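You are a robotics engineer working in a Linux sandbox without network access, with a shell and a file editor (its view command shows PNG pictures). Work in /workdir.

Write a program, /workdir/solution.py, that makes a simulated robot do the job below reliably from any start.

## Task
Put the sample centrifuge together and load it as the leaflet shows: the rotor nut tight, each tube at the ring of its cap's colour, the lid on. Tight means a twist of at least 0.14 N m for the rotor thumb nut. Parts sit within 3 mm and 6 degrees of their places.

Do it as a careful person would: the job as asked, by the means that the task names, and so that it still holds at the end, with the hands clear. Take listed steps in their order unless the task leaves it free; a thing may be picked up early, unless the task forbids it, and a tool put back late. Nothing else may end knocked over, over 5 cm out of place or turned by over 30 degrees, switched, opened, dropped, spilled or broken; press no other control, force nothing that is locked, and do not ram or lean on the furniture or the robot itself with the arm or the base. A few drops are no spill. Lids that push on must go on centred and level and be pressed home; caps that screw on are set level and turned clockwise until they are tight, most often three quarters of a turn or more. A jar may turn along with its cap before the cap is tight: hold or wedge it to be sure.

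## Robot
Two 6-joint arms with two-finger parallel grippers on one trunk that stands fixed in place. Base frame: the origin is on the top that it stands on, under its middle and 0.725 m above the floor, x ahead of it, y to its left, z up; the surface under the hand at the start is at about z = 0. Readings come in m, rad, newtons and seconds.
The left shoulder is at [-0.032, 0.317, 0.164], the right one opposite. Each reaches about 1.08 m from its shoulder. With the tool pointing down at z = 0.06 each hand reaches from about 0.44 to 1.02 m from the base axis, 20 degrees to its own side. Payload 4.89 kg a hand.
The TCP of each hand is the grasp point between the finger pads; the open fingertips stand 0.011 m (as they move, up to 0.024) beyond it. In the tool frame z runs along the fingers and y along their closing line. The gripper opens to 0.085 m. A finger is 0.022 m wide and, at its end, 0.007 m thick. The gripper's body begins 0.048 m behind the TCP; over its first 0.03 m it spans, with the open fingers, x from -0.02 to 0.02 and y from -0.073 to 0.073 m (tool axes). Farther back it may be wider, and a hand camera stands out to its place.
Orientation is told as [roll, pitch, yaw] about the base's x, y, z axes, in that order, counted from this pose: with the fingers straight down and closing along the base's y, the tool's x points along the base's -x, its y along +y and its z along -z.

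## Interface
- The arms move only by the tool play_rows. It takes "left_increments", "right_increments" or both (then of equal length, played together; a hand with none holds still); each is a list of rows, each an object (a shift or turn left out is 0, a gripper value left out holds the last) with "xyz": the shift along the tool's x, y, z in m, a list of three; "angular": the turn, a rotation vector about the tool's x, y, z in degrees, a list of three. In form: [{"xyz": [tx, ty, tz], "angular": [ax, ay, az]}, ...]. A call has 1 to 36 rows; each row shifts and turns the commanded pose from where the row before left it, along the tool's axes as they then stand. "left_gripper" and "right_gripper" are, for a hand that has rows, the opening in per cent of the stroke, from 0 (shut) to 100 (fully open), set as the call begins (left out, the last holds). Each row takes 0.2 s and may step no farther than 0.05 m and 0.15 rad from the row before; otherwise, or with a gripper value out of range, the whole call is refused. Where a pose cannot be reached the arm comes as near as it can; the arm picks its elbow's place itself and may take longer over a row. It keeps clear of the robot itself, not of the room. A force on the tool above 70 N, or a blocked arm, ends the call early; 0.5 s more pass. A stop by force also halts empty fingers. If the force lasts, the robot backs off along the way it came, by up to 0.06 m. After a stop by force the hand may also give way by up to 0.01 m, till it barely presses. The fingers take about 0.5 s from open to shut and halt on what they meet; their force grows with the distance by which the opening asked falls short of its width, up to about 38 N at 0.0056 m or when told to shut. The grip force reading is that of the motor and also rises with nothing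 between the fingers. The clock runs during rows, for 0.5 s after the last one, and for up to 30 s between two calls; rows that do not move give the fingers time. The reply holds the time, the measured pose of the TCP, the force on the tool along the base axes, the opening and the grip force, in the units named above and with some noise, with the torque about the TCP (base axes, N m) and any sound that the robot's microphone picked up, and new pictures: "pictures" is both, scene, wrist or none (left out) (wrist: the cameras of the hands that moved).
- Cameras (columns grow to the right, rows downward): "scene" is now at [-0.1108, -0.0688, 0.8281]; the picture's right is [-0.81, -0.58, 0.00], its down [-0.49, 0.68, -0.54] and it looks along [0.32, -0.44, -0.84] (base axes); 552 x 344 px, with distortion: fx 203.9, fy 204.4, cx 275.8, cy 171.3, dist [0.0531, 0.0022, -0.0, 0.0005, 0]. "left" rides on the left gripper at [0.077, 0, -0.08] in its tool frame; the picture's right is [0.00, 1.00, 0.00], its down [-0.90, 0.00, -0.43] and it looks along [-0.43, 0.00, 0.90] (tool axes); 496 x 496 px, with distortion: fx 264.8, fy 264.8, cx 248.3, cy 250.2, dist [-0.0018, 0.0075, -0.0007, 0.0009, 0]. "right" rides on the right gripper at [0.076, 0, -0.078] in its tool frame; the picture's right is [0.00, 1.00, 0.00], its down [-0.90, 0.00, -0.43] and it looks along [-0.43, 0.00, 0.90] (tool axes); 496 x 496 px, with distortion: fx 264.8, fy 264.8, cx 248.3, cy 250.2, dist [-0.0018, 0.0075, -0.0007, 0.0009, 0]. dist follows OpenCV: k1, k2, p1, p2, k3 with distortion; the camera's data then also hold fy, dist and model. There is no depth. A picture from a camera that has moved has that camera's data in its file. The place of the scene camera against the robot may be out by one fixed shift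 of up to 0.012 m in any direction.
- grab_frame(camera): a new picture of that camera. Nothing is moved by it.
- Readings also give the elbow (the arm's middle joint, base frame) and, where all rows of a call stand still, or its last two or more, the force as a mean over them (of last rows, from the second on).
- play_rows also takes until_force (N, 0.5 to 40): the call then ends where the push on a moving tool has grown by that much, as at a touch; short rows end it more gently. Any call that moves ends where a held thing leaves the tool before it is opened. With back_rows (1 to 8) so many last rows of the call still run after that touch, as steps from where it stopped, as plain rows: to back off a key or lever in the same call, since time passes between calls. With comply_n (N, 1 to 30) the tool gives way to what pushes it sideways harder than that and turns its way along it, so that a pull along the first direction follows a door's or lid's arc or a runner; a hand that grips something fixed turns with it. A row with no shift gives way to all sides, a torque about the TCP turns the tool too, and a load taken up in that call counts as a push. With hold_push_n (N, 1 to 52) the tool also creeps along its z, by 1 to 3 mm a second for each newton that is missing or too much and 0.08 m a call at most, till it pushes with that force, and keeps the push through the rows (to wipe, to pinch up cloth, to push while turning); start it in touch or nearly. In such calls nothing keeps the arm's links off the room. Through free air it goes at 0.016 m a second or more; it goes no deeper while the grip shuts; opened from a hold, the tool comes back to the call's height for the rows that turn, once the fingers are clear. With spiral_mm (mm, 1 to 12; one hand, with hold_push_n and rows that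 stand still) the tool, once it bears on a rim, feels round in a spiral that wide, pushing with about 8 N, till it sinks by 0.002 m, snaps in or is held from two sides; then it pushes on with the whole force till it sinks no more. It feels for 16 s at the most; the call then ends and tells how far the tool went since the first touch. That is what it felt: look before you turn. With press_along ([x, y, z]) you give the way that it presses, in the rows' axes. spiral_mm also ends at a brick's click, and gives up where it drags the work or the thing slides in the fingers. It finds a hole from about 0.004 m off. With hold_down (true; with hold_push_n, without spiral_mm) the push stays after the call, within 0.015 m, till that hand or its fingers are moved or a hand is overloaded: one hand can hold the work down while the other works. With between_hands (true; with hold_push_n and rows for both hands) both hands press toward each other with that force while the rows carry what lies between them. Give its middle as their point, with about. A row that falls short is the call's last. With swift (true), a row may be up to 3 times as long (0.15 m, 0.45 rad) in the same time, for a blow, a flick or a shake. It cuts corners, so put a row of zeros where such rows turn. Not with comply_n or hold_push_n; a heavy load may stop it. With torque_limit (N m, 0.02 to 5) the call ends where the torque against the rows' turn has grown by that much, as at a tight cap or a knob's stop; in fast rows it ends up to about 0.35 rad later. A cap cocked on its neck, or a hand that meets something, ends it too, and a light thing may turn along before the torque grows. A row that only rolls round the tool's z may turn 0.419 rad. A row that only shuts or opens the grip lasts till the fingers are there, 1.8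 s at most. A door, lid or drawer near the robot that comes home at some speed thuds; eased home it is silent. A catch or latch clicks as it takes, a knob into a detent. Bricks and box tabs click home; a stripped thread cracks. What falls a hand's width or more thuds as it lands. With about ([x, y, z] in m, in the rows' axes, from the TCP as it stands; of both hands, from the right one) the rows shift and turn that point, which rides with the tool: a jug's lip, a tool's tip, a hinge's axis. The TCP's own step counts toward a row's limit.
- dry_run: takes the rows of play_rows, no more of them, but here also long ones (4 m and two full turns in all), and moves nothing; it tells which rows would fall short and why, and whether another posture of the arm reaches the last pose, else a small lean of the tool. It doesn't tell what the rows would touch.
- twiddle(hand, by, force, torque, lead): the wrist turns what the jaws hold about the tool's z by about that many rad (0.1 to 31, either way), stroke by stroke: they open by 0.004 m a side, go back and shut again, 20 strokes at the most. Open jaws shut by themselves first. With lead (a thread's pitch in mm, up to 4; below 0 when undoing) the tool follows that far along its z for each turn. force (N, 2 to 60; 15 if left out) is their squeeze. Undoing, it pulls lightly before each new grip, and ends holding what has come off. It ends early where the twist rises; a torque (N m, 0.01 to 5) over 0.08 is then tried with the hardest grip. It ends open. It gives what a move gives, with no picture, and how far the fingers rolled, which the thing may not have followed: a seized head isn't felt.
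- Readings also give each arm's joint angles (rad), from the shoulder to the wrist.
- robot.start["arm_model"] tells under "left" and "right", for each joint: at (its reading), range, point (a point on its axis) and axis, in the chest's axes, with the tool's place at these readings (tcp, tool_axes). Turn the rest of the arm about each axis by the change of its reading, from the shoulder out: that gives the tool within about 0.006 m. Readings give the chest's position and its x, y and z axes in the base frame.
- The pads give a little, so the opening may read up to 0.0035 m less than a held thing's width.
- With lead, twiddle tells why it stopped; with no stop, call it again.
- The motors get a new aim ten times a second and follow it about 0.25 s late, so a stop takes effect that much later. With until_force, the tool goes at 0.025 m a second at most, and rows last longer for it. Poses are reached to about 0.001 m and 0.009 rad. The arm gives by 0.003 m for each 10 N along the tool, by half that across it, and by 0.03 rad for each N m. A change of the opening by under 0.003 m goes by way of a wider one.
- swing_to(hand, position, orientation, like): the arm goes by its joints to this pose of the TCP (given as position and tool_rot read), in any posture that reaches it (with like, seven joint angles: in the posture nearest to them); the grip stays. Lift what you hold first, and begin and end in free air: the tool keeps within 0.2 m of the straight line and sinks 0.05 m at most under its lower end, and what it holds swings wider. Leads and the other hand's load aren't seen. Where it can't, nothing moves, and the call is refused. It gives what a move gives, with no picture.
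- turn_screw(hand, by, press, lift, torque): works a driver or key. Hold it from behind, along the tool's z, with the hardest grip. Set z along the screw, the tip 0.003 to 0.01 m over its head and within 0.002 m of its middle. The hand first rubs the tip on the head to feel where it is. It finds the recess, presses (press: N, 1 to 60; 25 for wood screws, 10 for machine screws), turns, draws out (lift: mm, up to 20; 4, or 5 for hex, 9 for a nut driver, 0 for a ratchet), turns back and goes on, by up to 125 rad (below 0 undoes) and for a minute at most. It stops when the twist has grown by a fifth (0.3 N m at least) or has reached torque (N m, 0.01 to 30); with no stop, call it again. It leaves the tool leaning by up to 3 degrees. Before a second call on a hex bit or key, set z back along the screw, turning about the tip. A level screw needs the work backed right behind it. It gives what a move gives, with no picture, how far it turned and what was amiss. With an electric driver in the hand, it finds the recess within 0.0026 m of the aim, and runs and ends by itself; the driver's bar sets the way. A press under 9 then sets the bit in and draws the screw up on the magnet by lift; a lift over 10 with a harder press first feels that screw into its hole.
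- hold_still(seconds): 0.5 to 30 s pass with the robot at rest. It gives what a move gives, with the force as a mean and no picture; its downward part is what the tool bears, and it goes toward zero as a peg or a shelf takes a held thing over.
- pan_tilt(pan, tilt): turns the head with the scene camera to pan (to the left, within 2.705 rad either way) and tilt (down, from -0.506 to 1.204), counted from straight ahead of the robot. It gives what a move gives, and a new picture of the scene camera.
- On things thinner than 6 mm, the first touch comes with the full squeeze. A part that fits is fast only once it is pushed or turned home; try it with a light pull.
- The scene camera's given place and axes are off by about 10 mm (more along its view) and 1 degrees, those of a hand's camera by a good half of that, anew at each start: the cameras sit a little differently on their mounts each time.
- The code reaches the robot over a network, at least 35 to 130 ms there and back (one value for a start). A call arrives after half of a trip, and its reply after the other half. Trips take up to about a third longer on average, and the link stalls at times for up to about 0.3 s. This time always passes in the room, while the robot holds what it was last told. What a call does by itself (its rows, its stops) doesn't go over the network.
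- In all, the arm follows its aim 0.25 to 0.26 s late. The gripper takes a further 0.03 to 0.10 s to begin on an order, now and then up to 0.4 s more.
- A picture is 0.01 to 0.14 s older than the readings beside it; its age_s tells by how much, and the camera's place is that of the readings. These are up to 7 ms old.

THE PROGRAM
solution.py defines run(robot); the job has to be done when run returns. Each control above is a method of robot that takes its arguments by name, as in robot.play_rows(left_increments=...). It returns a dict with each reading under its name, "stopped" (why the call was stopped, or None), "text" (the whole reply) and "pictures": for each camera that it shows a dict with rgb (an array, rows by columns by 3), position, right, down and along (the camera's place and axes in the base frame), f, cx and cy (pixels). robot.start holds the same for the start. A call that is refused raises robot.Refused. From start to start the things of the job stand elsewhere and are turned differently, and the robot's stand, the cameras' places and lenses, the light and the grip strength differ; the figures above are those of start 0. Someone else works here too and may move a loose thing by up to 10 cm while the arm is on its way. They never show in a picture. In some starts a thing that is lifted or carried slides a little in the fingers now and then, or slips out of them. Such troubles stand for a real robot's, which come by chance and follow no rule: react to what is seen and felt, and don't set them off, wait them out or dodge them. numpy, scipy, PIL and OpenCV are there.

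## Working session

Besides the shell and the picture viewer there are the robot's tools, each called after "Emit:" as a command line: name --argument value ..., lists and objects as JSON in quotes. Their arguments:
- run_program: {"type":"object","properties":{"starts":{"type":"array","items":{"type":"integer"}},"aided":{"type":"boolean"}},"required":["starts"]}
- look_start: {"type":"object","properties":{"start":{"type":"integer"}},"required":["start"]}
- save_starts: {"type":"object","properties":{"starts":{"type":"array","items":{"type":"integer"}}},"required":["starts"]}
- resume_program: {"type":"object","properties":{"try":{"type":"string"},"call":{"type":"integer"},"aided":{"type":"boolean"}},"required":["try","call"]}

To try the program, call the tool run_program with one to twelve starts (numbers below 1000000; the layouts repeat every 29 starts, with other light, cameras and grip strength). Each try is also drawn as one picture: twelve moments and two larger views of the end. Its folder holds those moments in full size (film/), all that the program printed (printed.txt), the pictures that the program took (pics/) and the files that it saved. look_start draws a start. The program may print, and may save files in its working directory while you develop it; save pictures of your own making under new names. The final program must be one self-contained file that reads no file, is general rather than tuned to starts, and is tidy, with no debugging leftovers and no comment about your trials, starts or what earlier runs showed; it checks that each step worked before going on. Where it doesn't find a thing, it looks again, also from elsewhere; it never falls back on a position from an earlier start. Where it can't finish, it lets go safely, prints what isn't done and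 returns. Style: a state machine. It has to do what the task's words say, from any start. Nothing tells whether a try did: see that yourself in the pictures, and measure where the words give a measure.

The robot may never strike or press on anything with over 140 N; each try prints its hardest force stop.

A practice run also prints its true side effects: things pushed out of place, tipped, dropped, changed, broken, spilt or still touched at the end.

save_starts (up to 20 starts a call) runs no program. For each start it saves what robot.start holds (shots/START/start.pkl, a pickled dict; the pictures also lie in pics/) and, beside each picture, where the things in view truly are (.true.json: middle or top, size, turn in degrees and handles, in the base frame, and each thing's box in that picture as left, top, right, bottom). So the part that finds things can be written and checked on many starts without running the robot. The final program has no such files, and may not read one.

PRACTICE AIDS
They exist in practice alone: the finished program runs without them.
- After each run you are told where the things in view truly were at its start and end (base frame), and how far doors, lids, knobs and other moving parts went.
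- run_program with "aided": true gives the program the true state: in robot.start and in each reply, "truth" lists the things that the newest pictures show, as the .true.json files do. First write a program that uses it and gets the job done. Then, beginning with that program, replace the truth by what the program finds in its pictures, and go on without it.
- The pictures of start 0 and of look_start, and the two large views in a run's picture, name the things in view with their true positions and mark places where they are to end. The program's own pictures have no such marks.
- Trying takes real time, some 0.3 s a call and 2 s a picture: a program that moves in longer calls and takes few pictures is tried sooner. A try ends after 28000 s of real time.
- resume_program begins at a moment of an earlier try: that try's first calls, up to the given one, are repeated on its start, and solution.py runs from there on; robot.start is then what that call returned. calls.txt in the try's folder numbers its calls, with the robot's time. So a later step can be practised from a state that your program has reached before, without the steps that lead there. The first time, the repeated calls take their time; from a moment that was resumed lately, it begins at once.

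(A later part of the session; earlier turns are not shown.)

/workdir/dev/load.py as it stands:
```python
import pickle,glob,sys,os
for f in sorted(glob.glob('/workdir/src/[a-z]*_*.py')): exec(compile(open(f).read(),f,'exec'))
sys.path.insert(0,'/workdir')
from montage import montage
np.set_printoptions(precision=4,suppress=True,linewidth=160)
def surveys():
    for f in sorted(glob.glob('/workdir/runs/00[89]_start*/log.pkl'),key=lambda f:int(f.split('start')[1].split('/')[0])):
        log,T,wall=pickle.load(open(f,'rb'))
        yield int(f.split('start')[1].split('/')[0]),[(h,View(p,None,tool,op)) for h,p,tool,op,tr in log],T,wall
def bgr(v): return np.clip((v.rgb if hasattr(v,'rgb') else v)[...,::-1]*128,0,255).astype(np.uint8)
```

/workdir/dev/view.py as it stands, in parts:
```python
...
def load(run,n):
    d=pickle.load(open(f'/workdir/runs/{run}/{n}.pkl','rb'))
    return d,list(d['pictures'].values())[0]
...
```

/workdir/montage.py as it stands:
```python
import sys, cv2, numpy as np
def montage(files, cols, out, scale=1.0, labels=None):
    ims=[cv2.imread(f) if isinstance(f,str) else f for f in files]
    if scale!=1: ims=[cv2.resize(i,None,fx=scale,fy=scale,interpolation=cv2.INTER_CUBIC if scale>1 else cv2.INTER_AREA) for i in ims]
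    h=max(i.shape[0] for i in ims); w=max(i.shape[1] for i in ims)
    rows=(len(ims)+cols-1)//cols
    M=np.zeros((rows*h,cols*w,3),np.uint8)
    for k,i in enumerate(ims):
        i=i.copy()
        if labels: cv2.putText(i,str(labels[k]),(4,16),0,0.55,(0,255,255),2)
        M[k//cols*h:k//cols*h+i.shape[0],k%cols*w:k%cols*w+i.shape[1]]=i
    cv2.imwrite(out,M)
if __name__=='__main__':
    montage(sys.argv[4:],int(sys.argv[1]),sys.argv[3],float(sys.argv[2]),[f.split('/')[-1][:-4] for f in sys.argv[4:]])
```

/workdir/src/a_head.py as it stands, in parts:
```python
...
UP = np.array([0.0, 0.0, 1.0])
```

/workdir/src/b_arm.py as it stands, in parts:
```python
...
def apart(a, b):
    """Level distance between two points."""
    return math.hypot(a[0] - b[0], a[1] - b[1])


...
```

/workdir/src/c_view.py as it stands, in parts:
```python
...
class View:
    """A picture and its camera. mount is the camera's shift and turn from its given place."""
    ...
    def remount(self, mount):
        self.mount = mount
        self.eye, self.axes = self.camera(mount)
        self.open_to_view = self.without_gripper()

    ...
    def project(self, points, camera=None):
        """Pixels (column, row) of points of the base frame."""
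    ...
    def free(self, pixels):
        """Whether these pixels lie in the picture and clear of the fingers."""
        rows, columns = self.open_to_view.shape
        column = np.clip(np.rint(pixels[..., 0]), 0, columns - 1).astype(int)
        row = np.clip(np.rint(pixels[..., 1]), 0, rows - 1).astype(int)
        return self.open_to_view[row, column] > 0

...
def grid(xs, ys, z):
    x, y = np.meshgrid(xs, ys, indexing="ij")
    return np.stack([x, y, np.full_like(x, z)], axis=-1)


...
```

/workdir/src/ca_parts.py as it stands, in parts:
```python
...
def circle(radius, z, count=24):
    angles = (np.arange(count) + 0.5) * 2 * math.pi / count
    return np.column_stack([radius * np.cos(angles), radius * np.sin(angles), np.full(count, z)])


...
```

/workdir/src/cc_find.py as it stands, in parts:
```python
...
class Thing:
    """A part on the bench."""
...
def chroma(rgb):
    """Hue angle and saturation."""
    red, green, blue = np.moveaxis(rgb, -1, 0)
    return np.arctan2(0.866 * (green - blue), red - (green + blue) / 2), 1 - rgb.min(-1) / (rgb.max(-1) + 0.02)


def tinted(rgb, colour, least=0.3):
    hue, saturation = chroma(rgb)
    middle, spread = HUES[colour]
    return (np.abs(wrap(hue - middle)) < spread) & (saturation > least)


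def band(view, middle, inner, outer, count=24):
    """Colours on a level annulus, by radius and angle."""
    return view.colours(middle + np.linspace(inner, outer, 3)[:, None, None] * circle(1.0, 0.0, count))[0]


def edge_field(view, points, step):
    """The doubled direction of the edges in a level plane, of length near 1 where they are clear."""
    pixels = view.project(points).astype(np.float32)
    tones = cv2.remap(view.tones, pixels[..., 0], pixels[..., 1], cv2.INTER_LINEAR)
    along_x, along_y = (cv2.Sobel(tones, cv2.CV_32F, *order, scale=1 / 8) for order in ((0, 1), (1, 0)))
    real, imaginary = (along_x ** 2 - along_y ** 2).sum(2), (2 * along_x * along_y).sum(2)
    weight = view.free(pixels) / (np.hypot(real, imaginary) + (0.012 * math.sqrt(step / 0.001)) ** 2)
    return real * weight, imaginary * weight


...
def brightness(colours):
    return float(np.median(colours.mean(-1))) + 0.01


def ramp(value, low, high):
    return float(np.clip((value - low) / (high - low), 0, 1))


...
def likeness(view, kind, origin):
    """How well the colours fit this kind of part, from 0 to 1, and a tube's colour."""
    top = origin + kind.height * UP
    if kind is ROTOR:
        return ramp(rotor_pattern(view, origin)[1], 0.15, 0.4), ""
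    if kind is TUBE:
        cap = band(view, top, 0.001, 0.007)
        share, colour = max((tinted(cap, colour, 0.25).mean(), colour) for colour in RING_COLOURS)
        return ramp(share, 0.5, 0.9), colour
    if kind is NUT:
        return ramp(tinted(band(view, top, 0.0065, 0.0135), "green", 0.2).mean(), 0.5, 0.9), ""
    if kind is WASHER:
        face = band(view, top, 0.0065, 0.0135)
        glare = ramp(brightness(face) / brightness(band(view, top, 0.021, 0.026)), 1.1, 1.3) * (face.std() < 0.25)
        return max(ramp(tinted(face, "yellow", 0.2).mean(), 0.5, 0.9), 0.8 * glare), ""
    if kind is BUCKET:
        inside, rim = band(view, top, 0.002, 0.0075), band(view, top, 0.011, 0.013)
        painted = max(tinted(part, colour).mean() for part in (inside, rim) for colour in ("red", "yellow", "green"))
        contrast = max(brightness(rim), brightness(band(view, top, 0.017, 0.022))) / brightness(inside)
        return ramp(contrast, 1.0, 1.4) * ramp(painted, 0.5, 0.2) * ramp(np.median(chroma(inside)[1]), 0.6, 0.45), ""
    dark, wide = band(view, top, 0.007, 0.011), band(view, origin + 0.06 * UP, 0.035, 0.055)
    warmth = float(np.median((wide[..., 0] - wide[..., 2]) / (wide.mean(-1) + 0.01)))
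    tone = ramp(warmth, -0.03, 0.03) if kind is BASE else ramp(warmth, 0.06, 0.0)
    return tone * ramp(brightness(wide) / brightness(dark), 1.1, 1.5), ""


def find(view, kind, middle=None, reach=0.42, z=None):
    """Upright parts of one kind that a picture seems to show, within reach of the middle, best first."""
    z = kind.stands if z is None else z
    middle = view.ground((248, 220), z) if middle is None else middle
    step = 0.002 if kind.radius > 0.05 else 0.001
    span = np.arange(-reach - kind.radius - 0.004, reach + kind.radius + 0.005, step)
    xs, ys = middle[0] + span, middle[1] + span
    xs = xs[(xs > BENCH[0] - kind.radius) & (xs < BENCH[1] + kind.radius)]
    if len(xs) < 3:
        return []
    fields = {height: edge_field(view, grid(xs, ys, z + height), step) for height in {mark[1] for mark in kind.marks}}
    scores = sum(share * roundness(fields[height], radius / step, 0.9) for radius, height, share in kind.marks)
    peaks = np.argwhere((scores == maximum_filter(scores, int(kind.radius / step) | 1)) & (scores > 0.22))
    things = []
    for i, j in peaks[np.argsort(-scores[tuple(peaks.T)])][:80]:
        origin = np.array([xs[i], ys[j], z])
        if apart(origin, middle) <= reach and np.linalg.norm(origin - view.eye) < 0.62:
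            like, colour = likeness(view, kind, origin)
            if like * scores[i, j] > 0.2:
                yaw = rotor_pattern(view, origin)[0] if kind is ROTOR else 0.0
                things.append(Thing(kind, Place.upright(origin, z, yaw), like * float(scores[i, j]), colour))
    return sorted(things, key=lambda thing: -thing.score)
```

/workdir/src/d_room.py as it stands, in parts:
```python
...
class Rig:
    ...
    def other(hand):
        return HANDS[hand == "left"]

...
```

View /workdir/m.png

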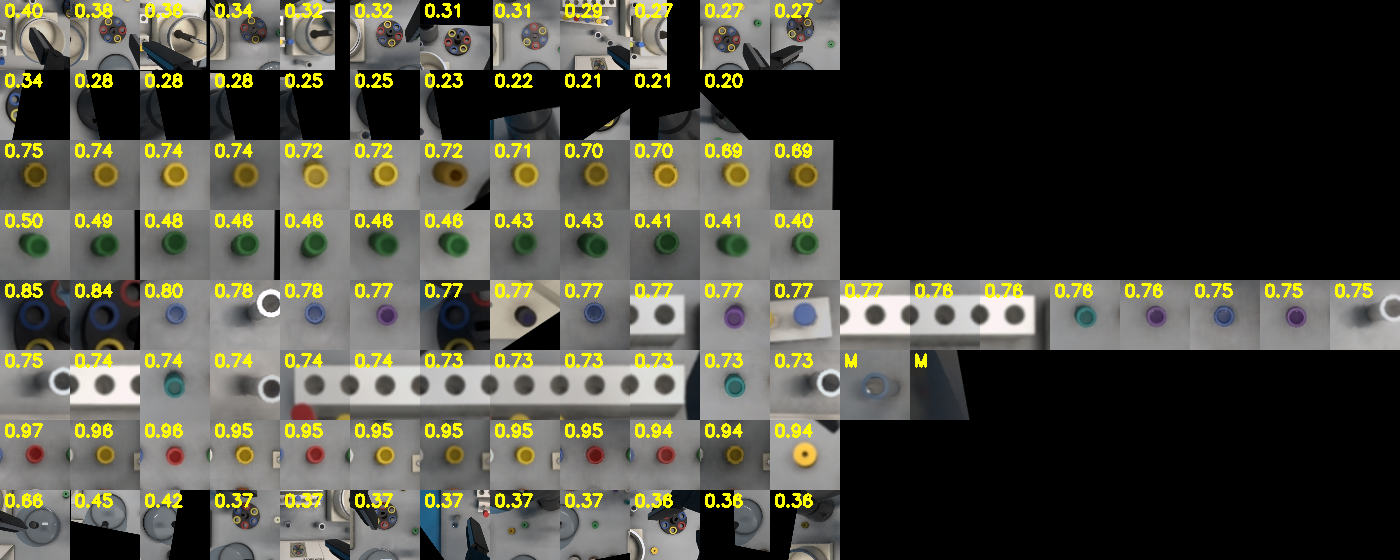

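```bash
cd /workdir && python3 - <<'E'
p='/workdir/src/cc_find.py'; s=open(p).read()
a=s.index('    if kind is NUT:'); b=s.index('    dark, wide =')
s=s[:a]+'''    if kind in (WASHER, NUT):
        hole, face = band(view, top, 0.0, 0.002), band(view, top, 0.0075, 0.013)
        level = brightness(face)
        pierced = np.linalg.norm(hole.mean((0, 1)) - face.mean((0, 1))) / level
        uneven = np.linalg.norm(face[0].mean(0) - face[-1].mean(0)) / level
        glare = 0.7 * ramp(level / brightness(band(view, top, 0.021, 0.026)), 1.1, 1.3) * (kind is WASHER)
        paint = ramp(tinted(face, "green" if kind is NUT else "yellow", 0.2).mean(), 0.5, 0.9)
        return max(paint, glare) * ramp(pierced - uneven, 0.0, 0.2), ""
    if kind is BUCKET:
        inside, rim, beside = (band(view, top, *radii) for radii in ((0.002, 0.0075), (0.011, 0.013), (0.017, 0.021)))
        painted = max(tinted(part, colour).mean() for part in (inside, rim) for colour in ("red", "yellow", "green"))
        hollow = ramp(max(brightness(rim), brightness(beside)) / brightness(inside), 0.95, 1.3)
        in_rack = ramp(brightness(beside), 1.15, 1.4) * ramp(brightness(rim) / brightness(beside), 1.1, 1.0)
        plain = ramp(painted, 0.5, 0.2) * ramp(np.median(chroma(inside)[1]), 0.45, 0.25)
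        return hollow * plain * (1 - 0.5 * in_rack) * ramp(brightness(beside), 0.15, 0.4), ""
'''+s[b:]
a=s.index('def edge_field'); b=s.index('    tones = cv2.remap(view.tones')
s=s[:a]+'''def edge_field(view, xs, ys, z):
    """The doubled direction of the edges in a level plane, of length near 1 where they are clear."""
    pixels = view.project(grid(xs, ys, z)).astype(np.float32)
'''+s[b:]
s=s.replace("(0.012 * math.sqrt(step / 0.001)) ** 2)","0.144 * (xs[1] - xs[0]))")
s=s.replace("edge_field(view, grid(xs, ys, z + height), step)","edge_field(view, xs, ys, z + height)")
s=s.replace("step = 0.002 if kind.radius > 0.05 else 0.001","step = 0.0025 if kind.radius > 0.05 else 0.0014 if reach > 0.2 else 0.001")
s=s.replace("radius / step, 0.9)","radius / step, 0.8)")
s+='''

def fuse(sightings, kind):
    """Weigh what several pictures show of one kind: each that has the place in view counts for or against."""
    seeds = sorted((thing for _, things in sightings for thing in things), key=lambda thing: -thing.score)
    near = 0.012 if kind.radius > 0.05 else 0.005
    fused = []
    for seed in seeds[:150]:
        if any(apart(seed.xy, thing.xy) < near for thing in fused):
            continue
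        top, votes, spots = seed.place.at(kind.marks[0][1] * UP), [], []
        for view, things in sightings:
            alike = [thing for thing in things if apart(thing.xy, seed.xy) < near and thing.colour == seed.colour]
            trust = ramp(np.linalg.norm(top - view.eye), 0.7, 0.35)
            if alike:
                votes.append((trust * (alike[0].score - 0.25), (top - view.eye)[:2] / (top - view.eye)[2]))
                spots.append((alike[0].place.origin, trust * alike[0].score + 1e-6))
            elif view.free(view.project(top + circle(kind.radius, 0.0, 8))).all():
                votes.append((-0.3 * trust, None))
        score, slants = 0.0, []
        for vote, slant in sorted(votes, key=lambda item: -item[0]):
            repeated = slant is not None and any(np.linalg.norm(slant - other) < 0.3 for other in slants)
            score += 0.2 * vote if repeated else vote
            slants += [] if slant is None else [slant]
        origin = np.average([spot for spot, _ in spots], axis=0, weights=[weight for _, weight in spots])
        fused.append(Thing(kind, seed.place._replace(origin=origin), score, seed.colour))
    kept = []
    for thing in sorted(fused, key=lambda thing: -thing.score):
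        if thing.score > 0 and all(apart(thing.xy, other.xy) > 1.8 * kind.radius for other in kept):
            kept.append(thing)
    return kept
'''
open(p,'w').write(s)
E
cd dev; cat > t9.py <<'E'
from load import *
import time
M=pickle.load(open('mounts.pkl','rb'))
NAME={'base':'centrifuge base','rotor':'rotor','washer':'clamp washer','nut':'rotor thumb nut','bucket':'steel bucket','tube':'capped tube','lid':'dome lid'}
t0=time.time(); nv=0
for s,views,T,wall in surveys():
    if s in (13,19,20): continue
    for h,v in views: v.remount(M[s,h])
    out=[]
    for k in KINDS:
        tr=[c for (n,c),t in T.items() if n==NAME[k.name] or k is TUBE and 'capped' in n]
        F=fuse([(v,find(v,k)) for h,v in views[:8]],k)
        out.append(k.name[:2]+' '+' '.join('%.1f%s'%(f.score,'' if tr and min(apart(f.xy,c) for c in tr)<0.006 else '!') for f in F[:k.count+2]))
    print(s,' | '.join(out)); nv+=8
print((time.time()-t0)/nv)
E
python3 t9.py
```

```text
0 ba 1.2 | ro 1.7 | wa 1.5 | nu 1.6 | bu 2.4 2.0 1.7 1.2 0.8 0.6 0.5! 0.2! | tu 1.8 1.7 1.6 1.3 1.3 1.2 0.7! 0.7! | li 0.5 0.0!
1 ba 1.0 | ro 1.3 | wa 0.9 | nu 1.7 | bu 1.6 1.4 1.2 1.2 1.1 1.0 0.2! 0.2! | tu 2.6 2.4 2.4 2.4 2.3 2.2 0.6! 0.6! | li 1.0 0.0! 0.0!
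3 ba 0.7 | ro 1.2 | wa 1.5 | nu 1.6 | bu 1.2 1.1 1.0 1.0 0.9 0.6 0.3! 0.3! | tu 1.8 1.7 1.4 1.4 1.4 1.3 0.4! 0.4! | li 0.9 0.0!
4 ba 1.3 | ro 1.6 | wa 2.9 | nu 2.7 | bu 1.3 1.2 1.2 1.0 0.7 0.6 0.3! 0.1! | tu 2.0 1.8 1.8 1.7 1.7 1.7 0.3! 0.3! | li 1.1 0.0!
5 ba 1.2 | ro 0.6 | wa 2.3 | nu 1.8 | bu 1.7 1.5 1.1 1.1 0.8 0.7 0.3! 0.2! | tu 2.2 1.6 1.4 1.4 1.4 1.3 0.4! 0.4! | li 1.0
9 ba 1.0 | ro 1.2 | wa 1.1 0.2! | nu 2.0 | bu 1.8 1.5 1.4 1.2 0.9 0.6 0.4! 0.3! | tu 1.9 1.9 1.8 1.7 1.3 1.2 0.7! 0.5! | li 0.7 0.0! 0.0!
11 ba 0.9 | ro 1.6 | wa 1.5 0.2! | nu 2.1 | bu 1.4 1.3 1.0 0.9 0.6 0.3! 0.2! 0.2! | tu 1.5 1.4 1.4 1.4 1.3 1.1 0.4! 0.4! | li 0.5 0.0! 0.0!
17 ba 0.9! | ro 0.6 | wa 2.2 | nu 2.0 | bu 1.9 1.7 1.4 1.1 0.9 0.6 0.3! 0.2! | tu 1.9 1.4 1.4 1.3 1.2 1.1 0.4! 0.4! | li 0.8 0.0!
21 ba 1.3 | ro 1.7 | wa 1.6 | nu 1.6 | bu 1.8 1.6 1.6 1.3 1.3 1.2 0.2! 0.1! | tu 2.5 2.4 2.3 1.8 1.4 1.2 0.7! 0.7! | li 0.5 0.0!
22 ba 0.7 0.1! | ro 2.0 | wa 0.7 | nu 1.7 | bu 1.6 1.5 1.4 1.3 1.1 0.3! 0.2 0.1! | tu 2.0 1.9 1.9 1.9 1.9 1.2 0.5! 0.4! | li 0.7 0.1! 0.0!
23 ba 0.9 | ro 1.7 | wa 1.5 | nu 1.1 | bu 1.3 1.2 1.2 0.9 0.8 0.5 0.4! 0.4! | tu 2.0 1.9 1.9 1.8 1.8 1.8 0.7! 0.4! | li 0.5 0.1! 0.0!
2.061473854563453
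```

```bash
cd /workdir/dev && cat > t10.py <<'E'
from load import *
m=np.load('m_left2.npy'); print(m)
L=[];L2=[]
for k in range(9):
    d=pickle.load(open(f'/workdir/runs/005_start2/sp{k}.pkl','rb')); h,p=list(d['pictures'].items())[0]
    v=View(p,m[:6])
    u=v.project(np.array([.33,-.04,.13]))
    M=np.array([[3,0,135-3*u[0]],[0,3,135-3*u[1]]]); L.append(cv2.warpAffine(bgr(v),M,(270,270),flags=cv2.INTER_CUBIC))
    L2.append(cv2.resize(bgr(v),(270,270),interpolation=cv2.INTER_AREA))
montage(L[:5]+L2[:5]+L[4:]+L2[4:],5,'/workdir/m.png')
E
python3 t10.py
```

```text
[-0.0007  0.0031  0.0035 -0.0091 -0.     -0.0013]
```

View /workdir/m.png

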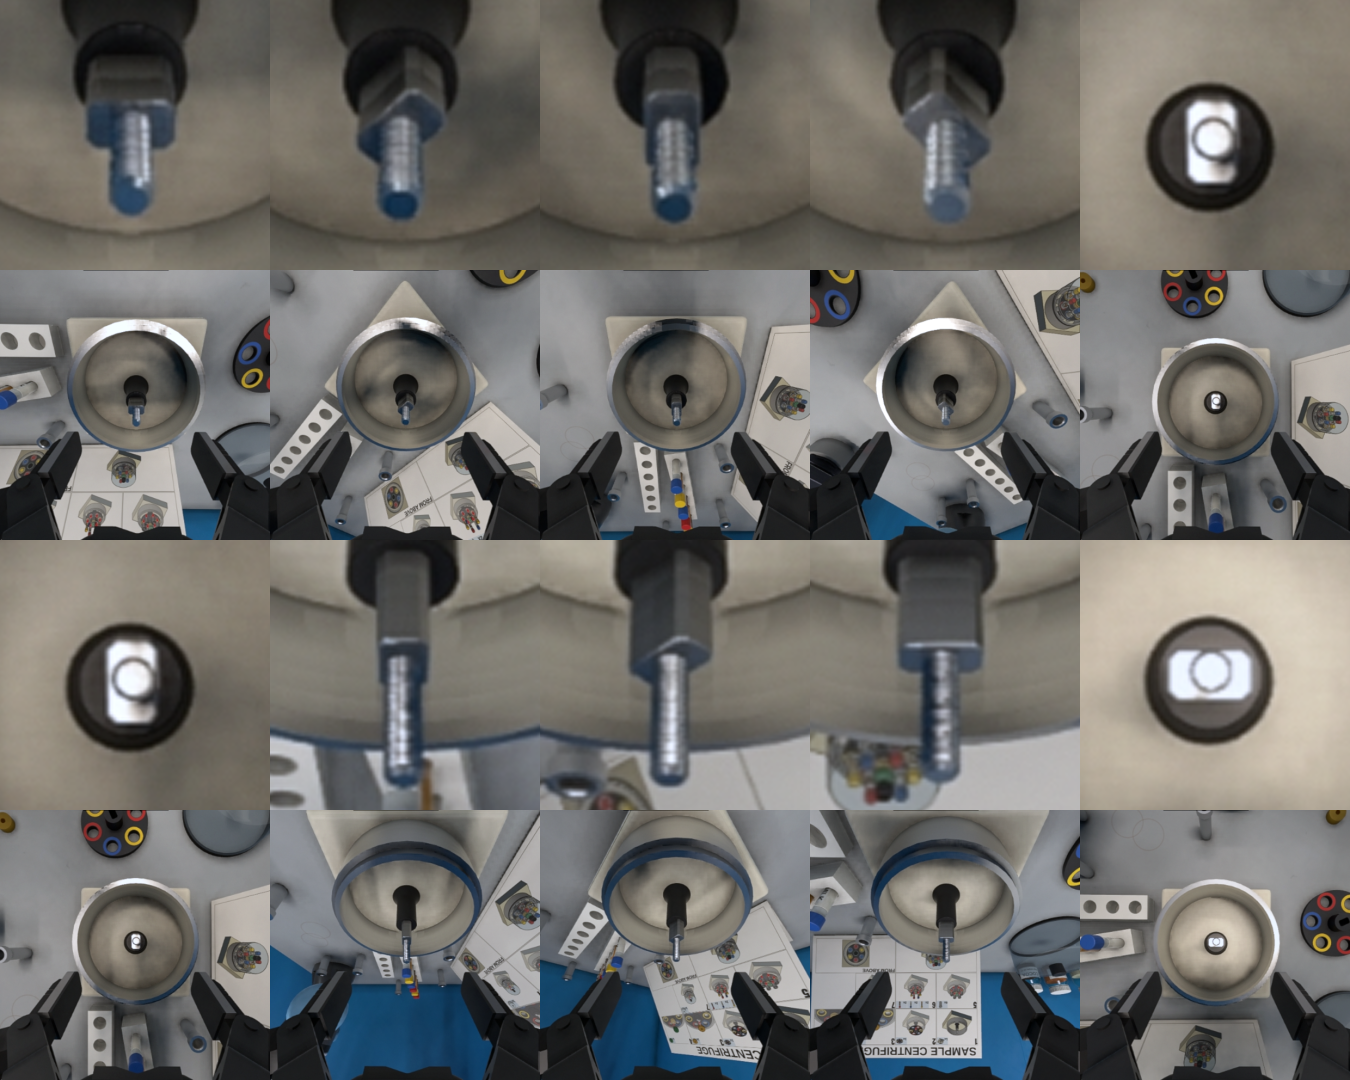

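```bash
cd /workdir/dev && cat > t11.py <<'E'
from load import *
L=[]
for r,n in (('018','bucket_held'),('018','bucket_above'),('018','tube_held'),('018','tube_above'),('014','washer_held'),('014','washer_above'),('014','nut_above'),('018','lid_above')):
    d=pickle.load(open(f'/workdir/runs/{r}_start2/{n}.pkl','rb')); h,p=list(d['pictures'].items())[0]
    v=View(p,None,d['tool'],d['w'])
    im=np.clip(v.tones[...,::-1]*200,0,255).astype(np.uint8); im[v.open_to_view==0,1]//=2
    M=np.array([[2.6,0,175-2.6*250],[0,2.6,210-2.6*280]]); L.append(cv2.warpAffine(im,M,(350,420),flags=cv2.INTER_CUBIC))
montage(L,4,'/workdir/m.png')
E
python3 t11.py
```

```text
(no output)
```

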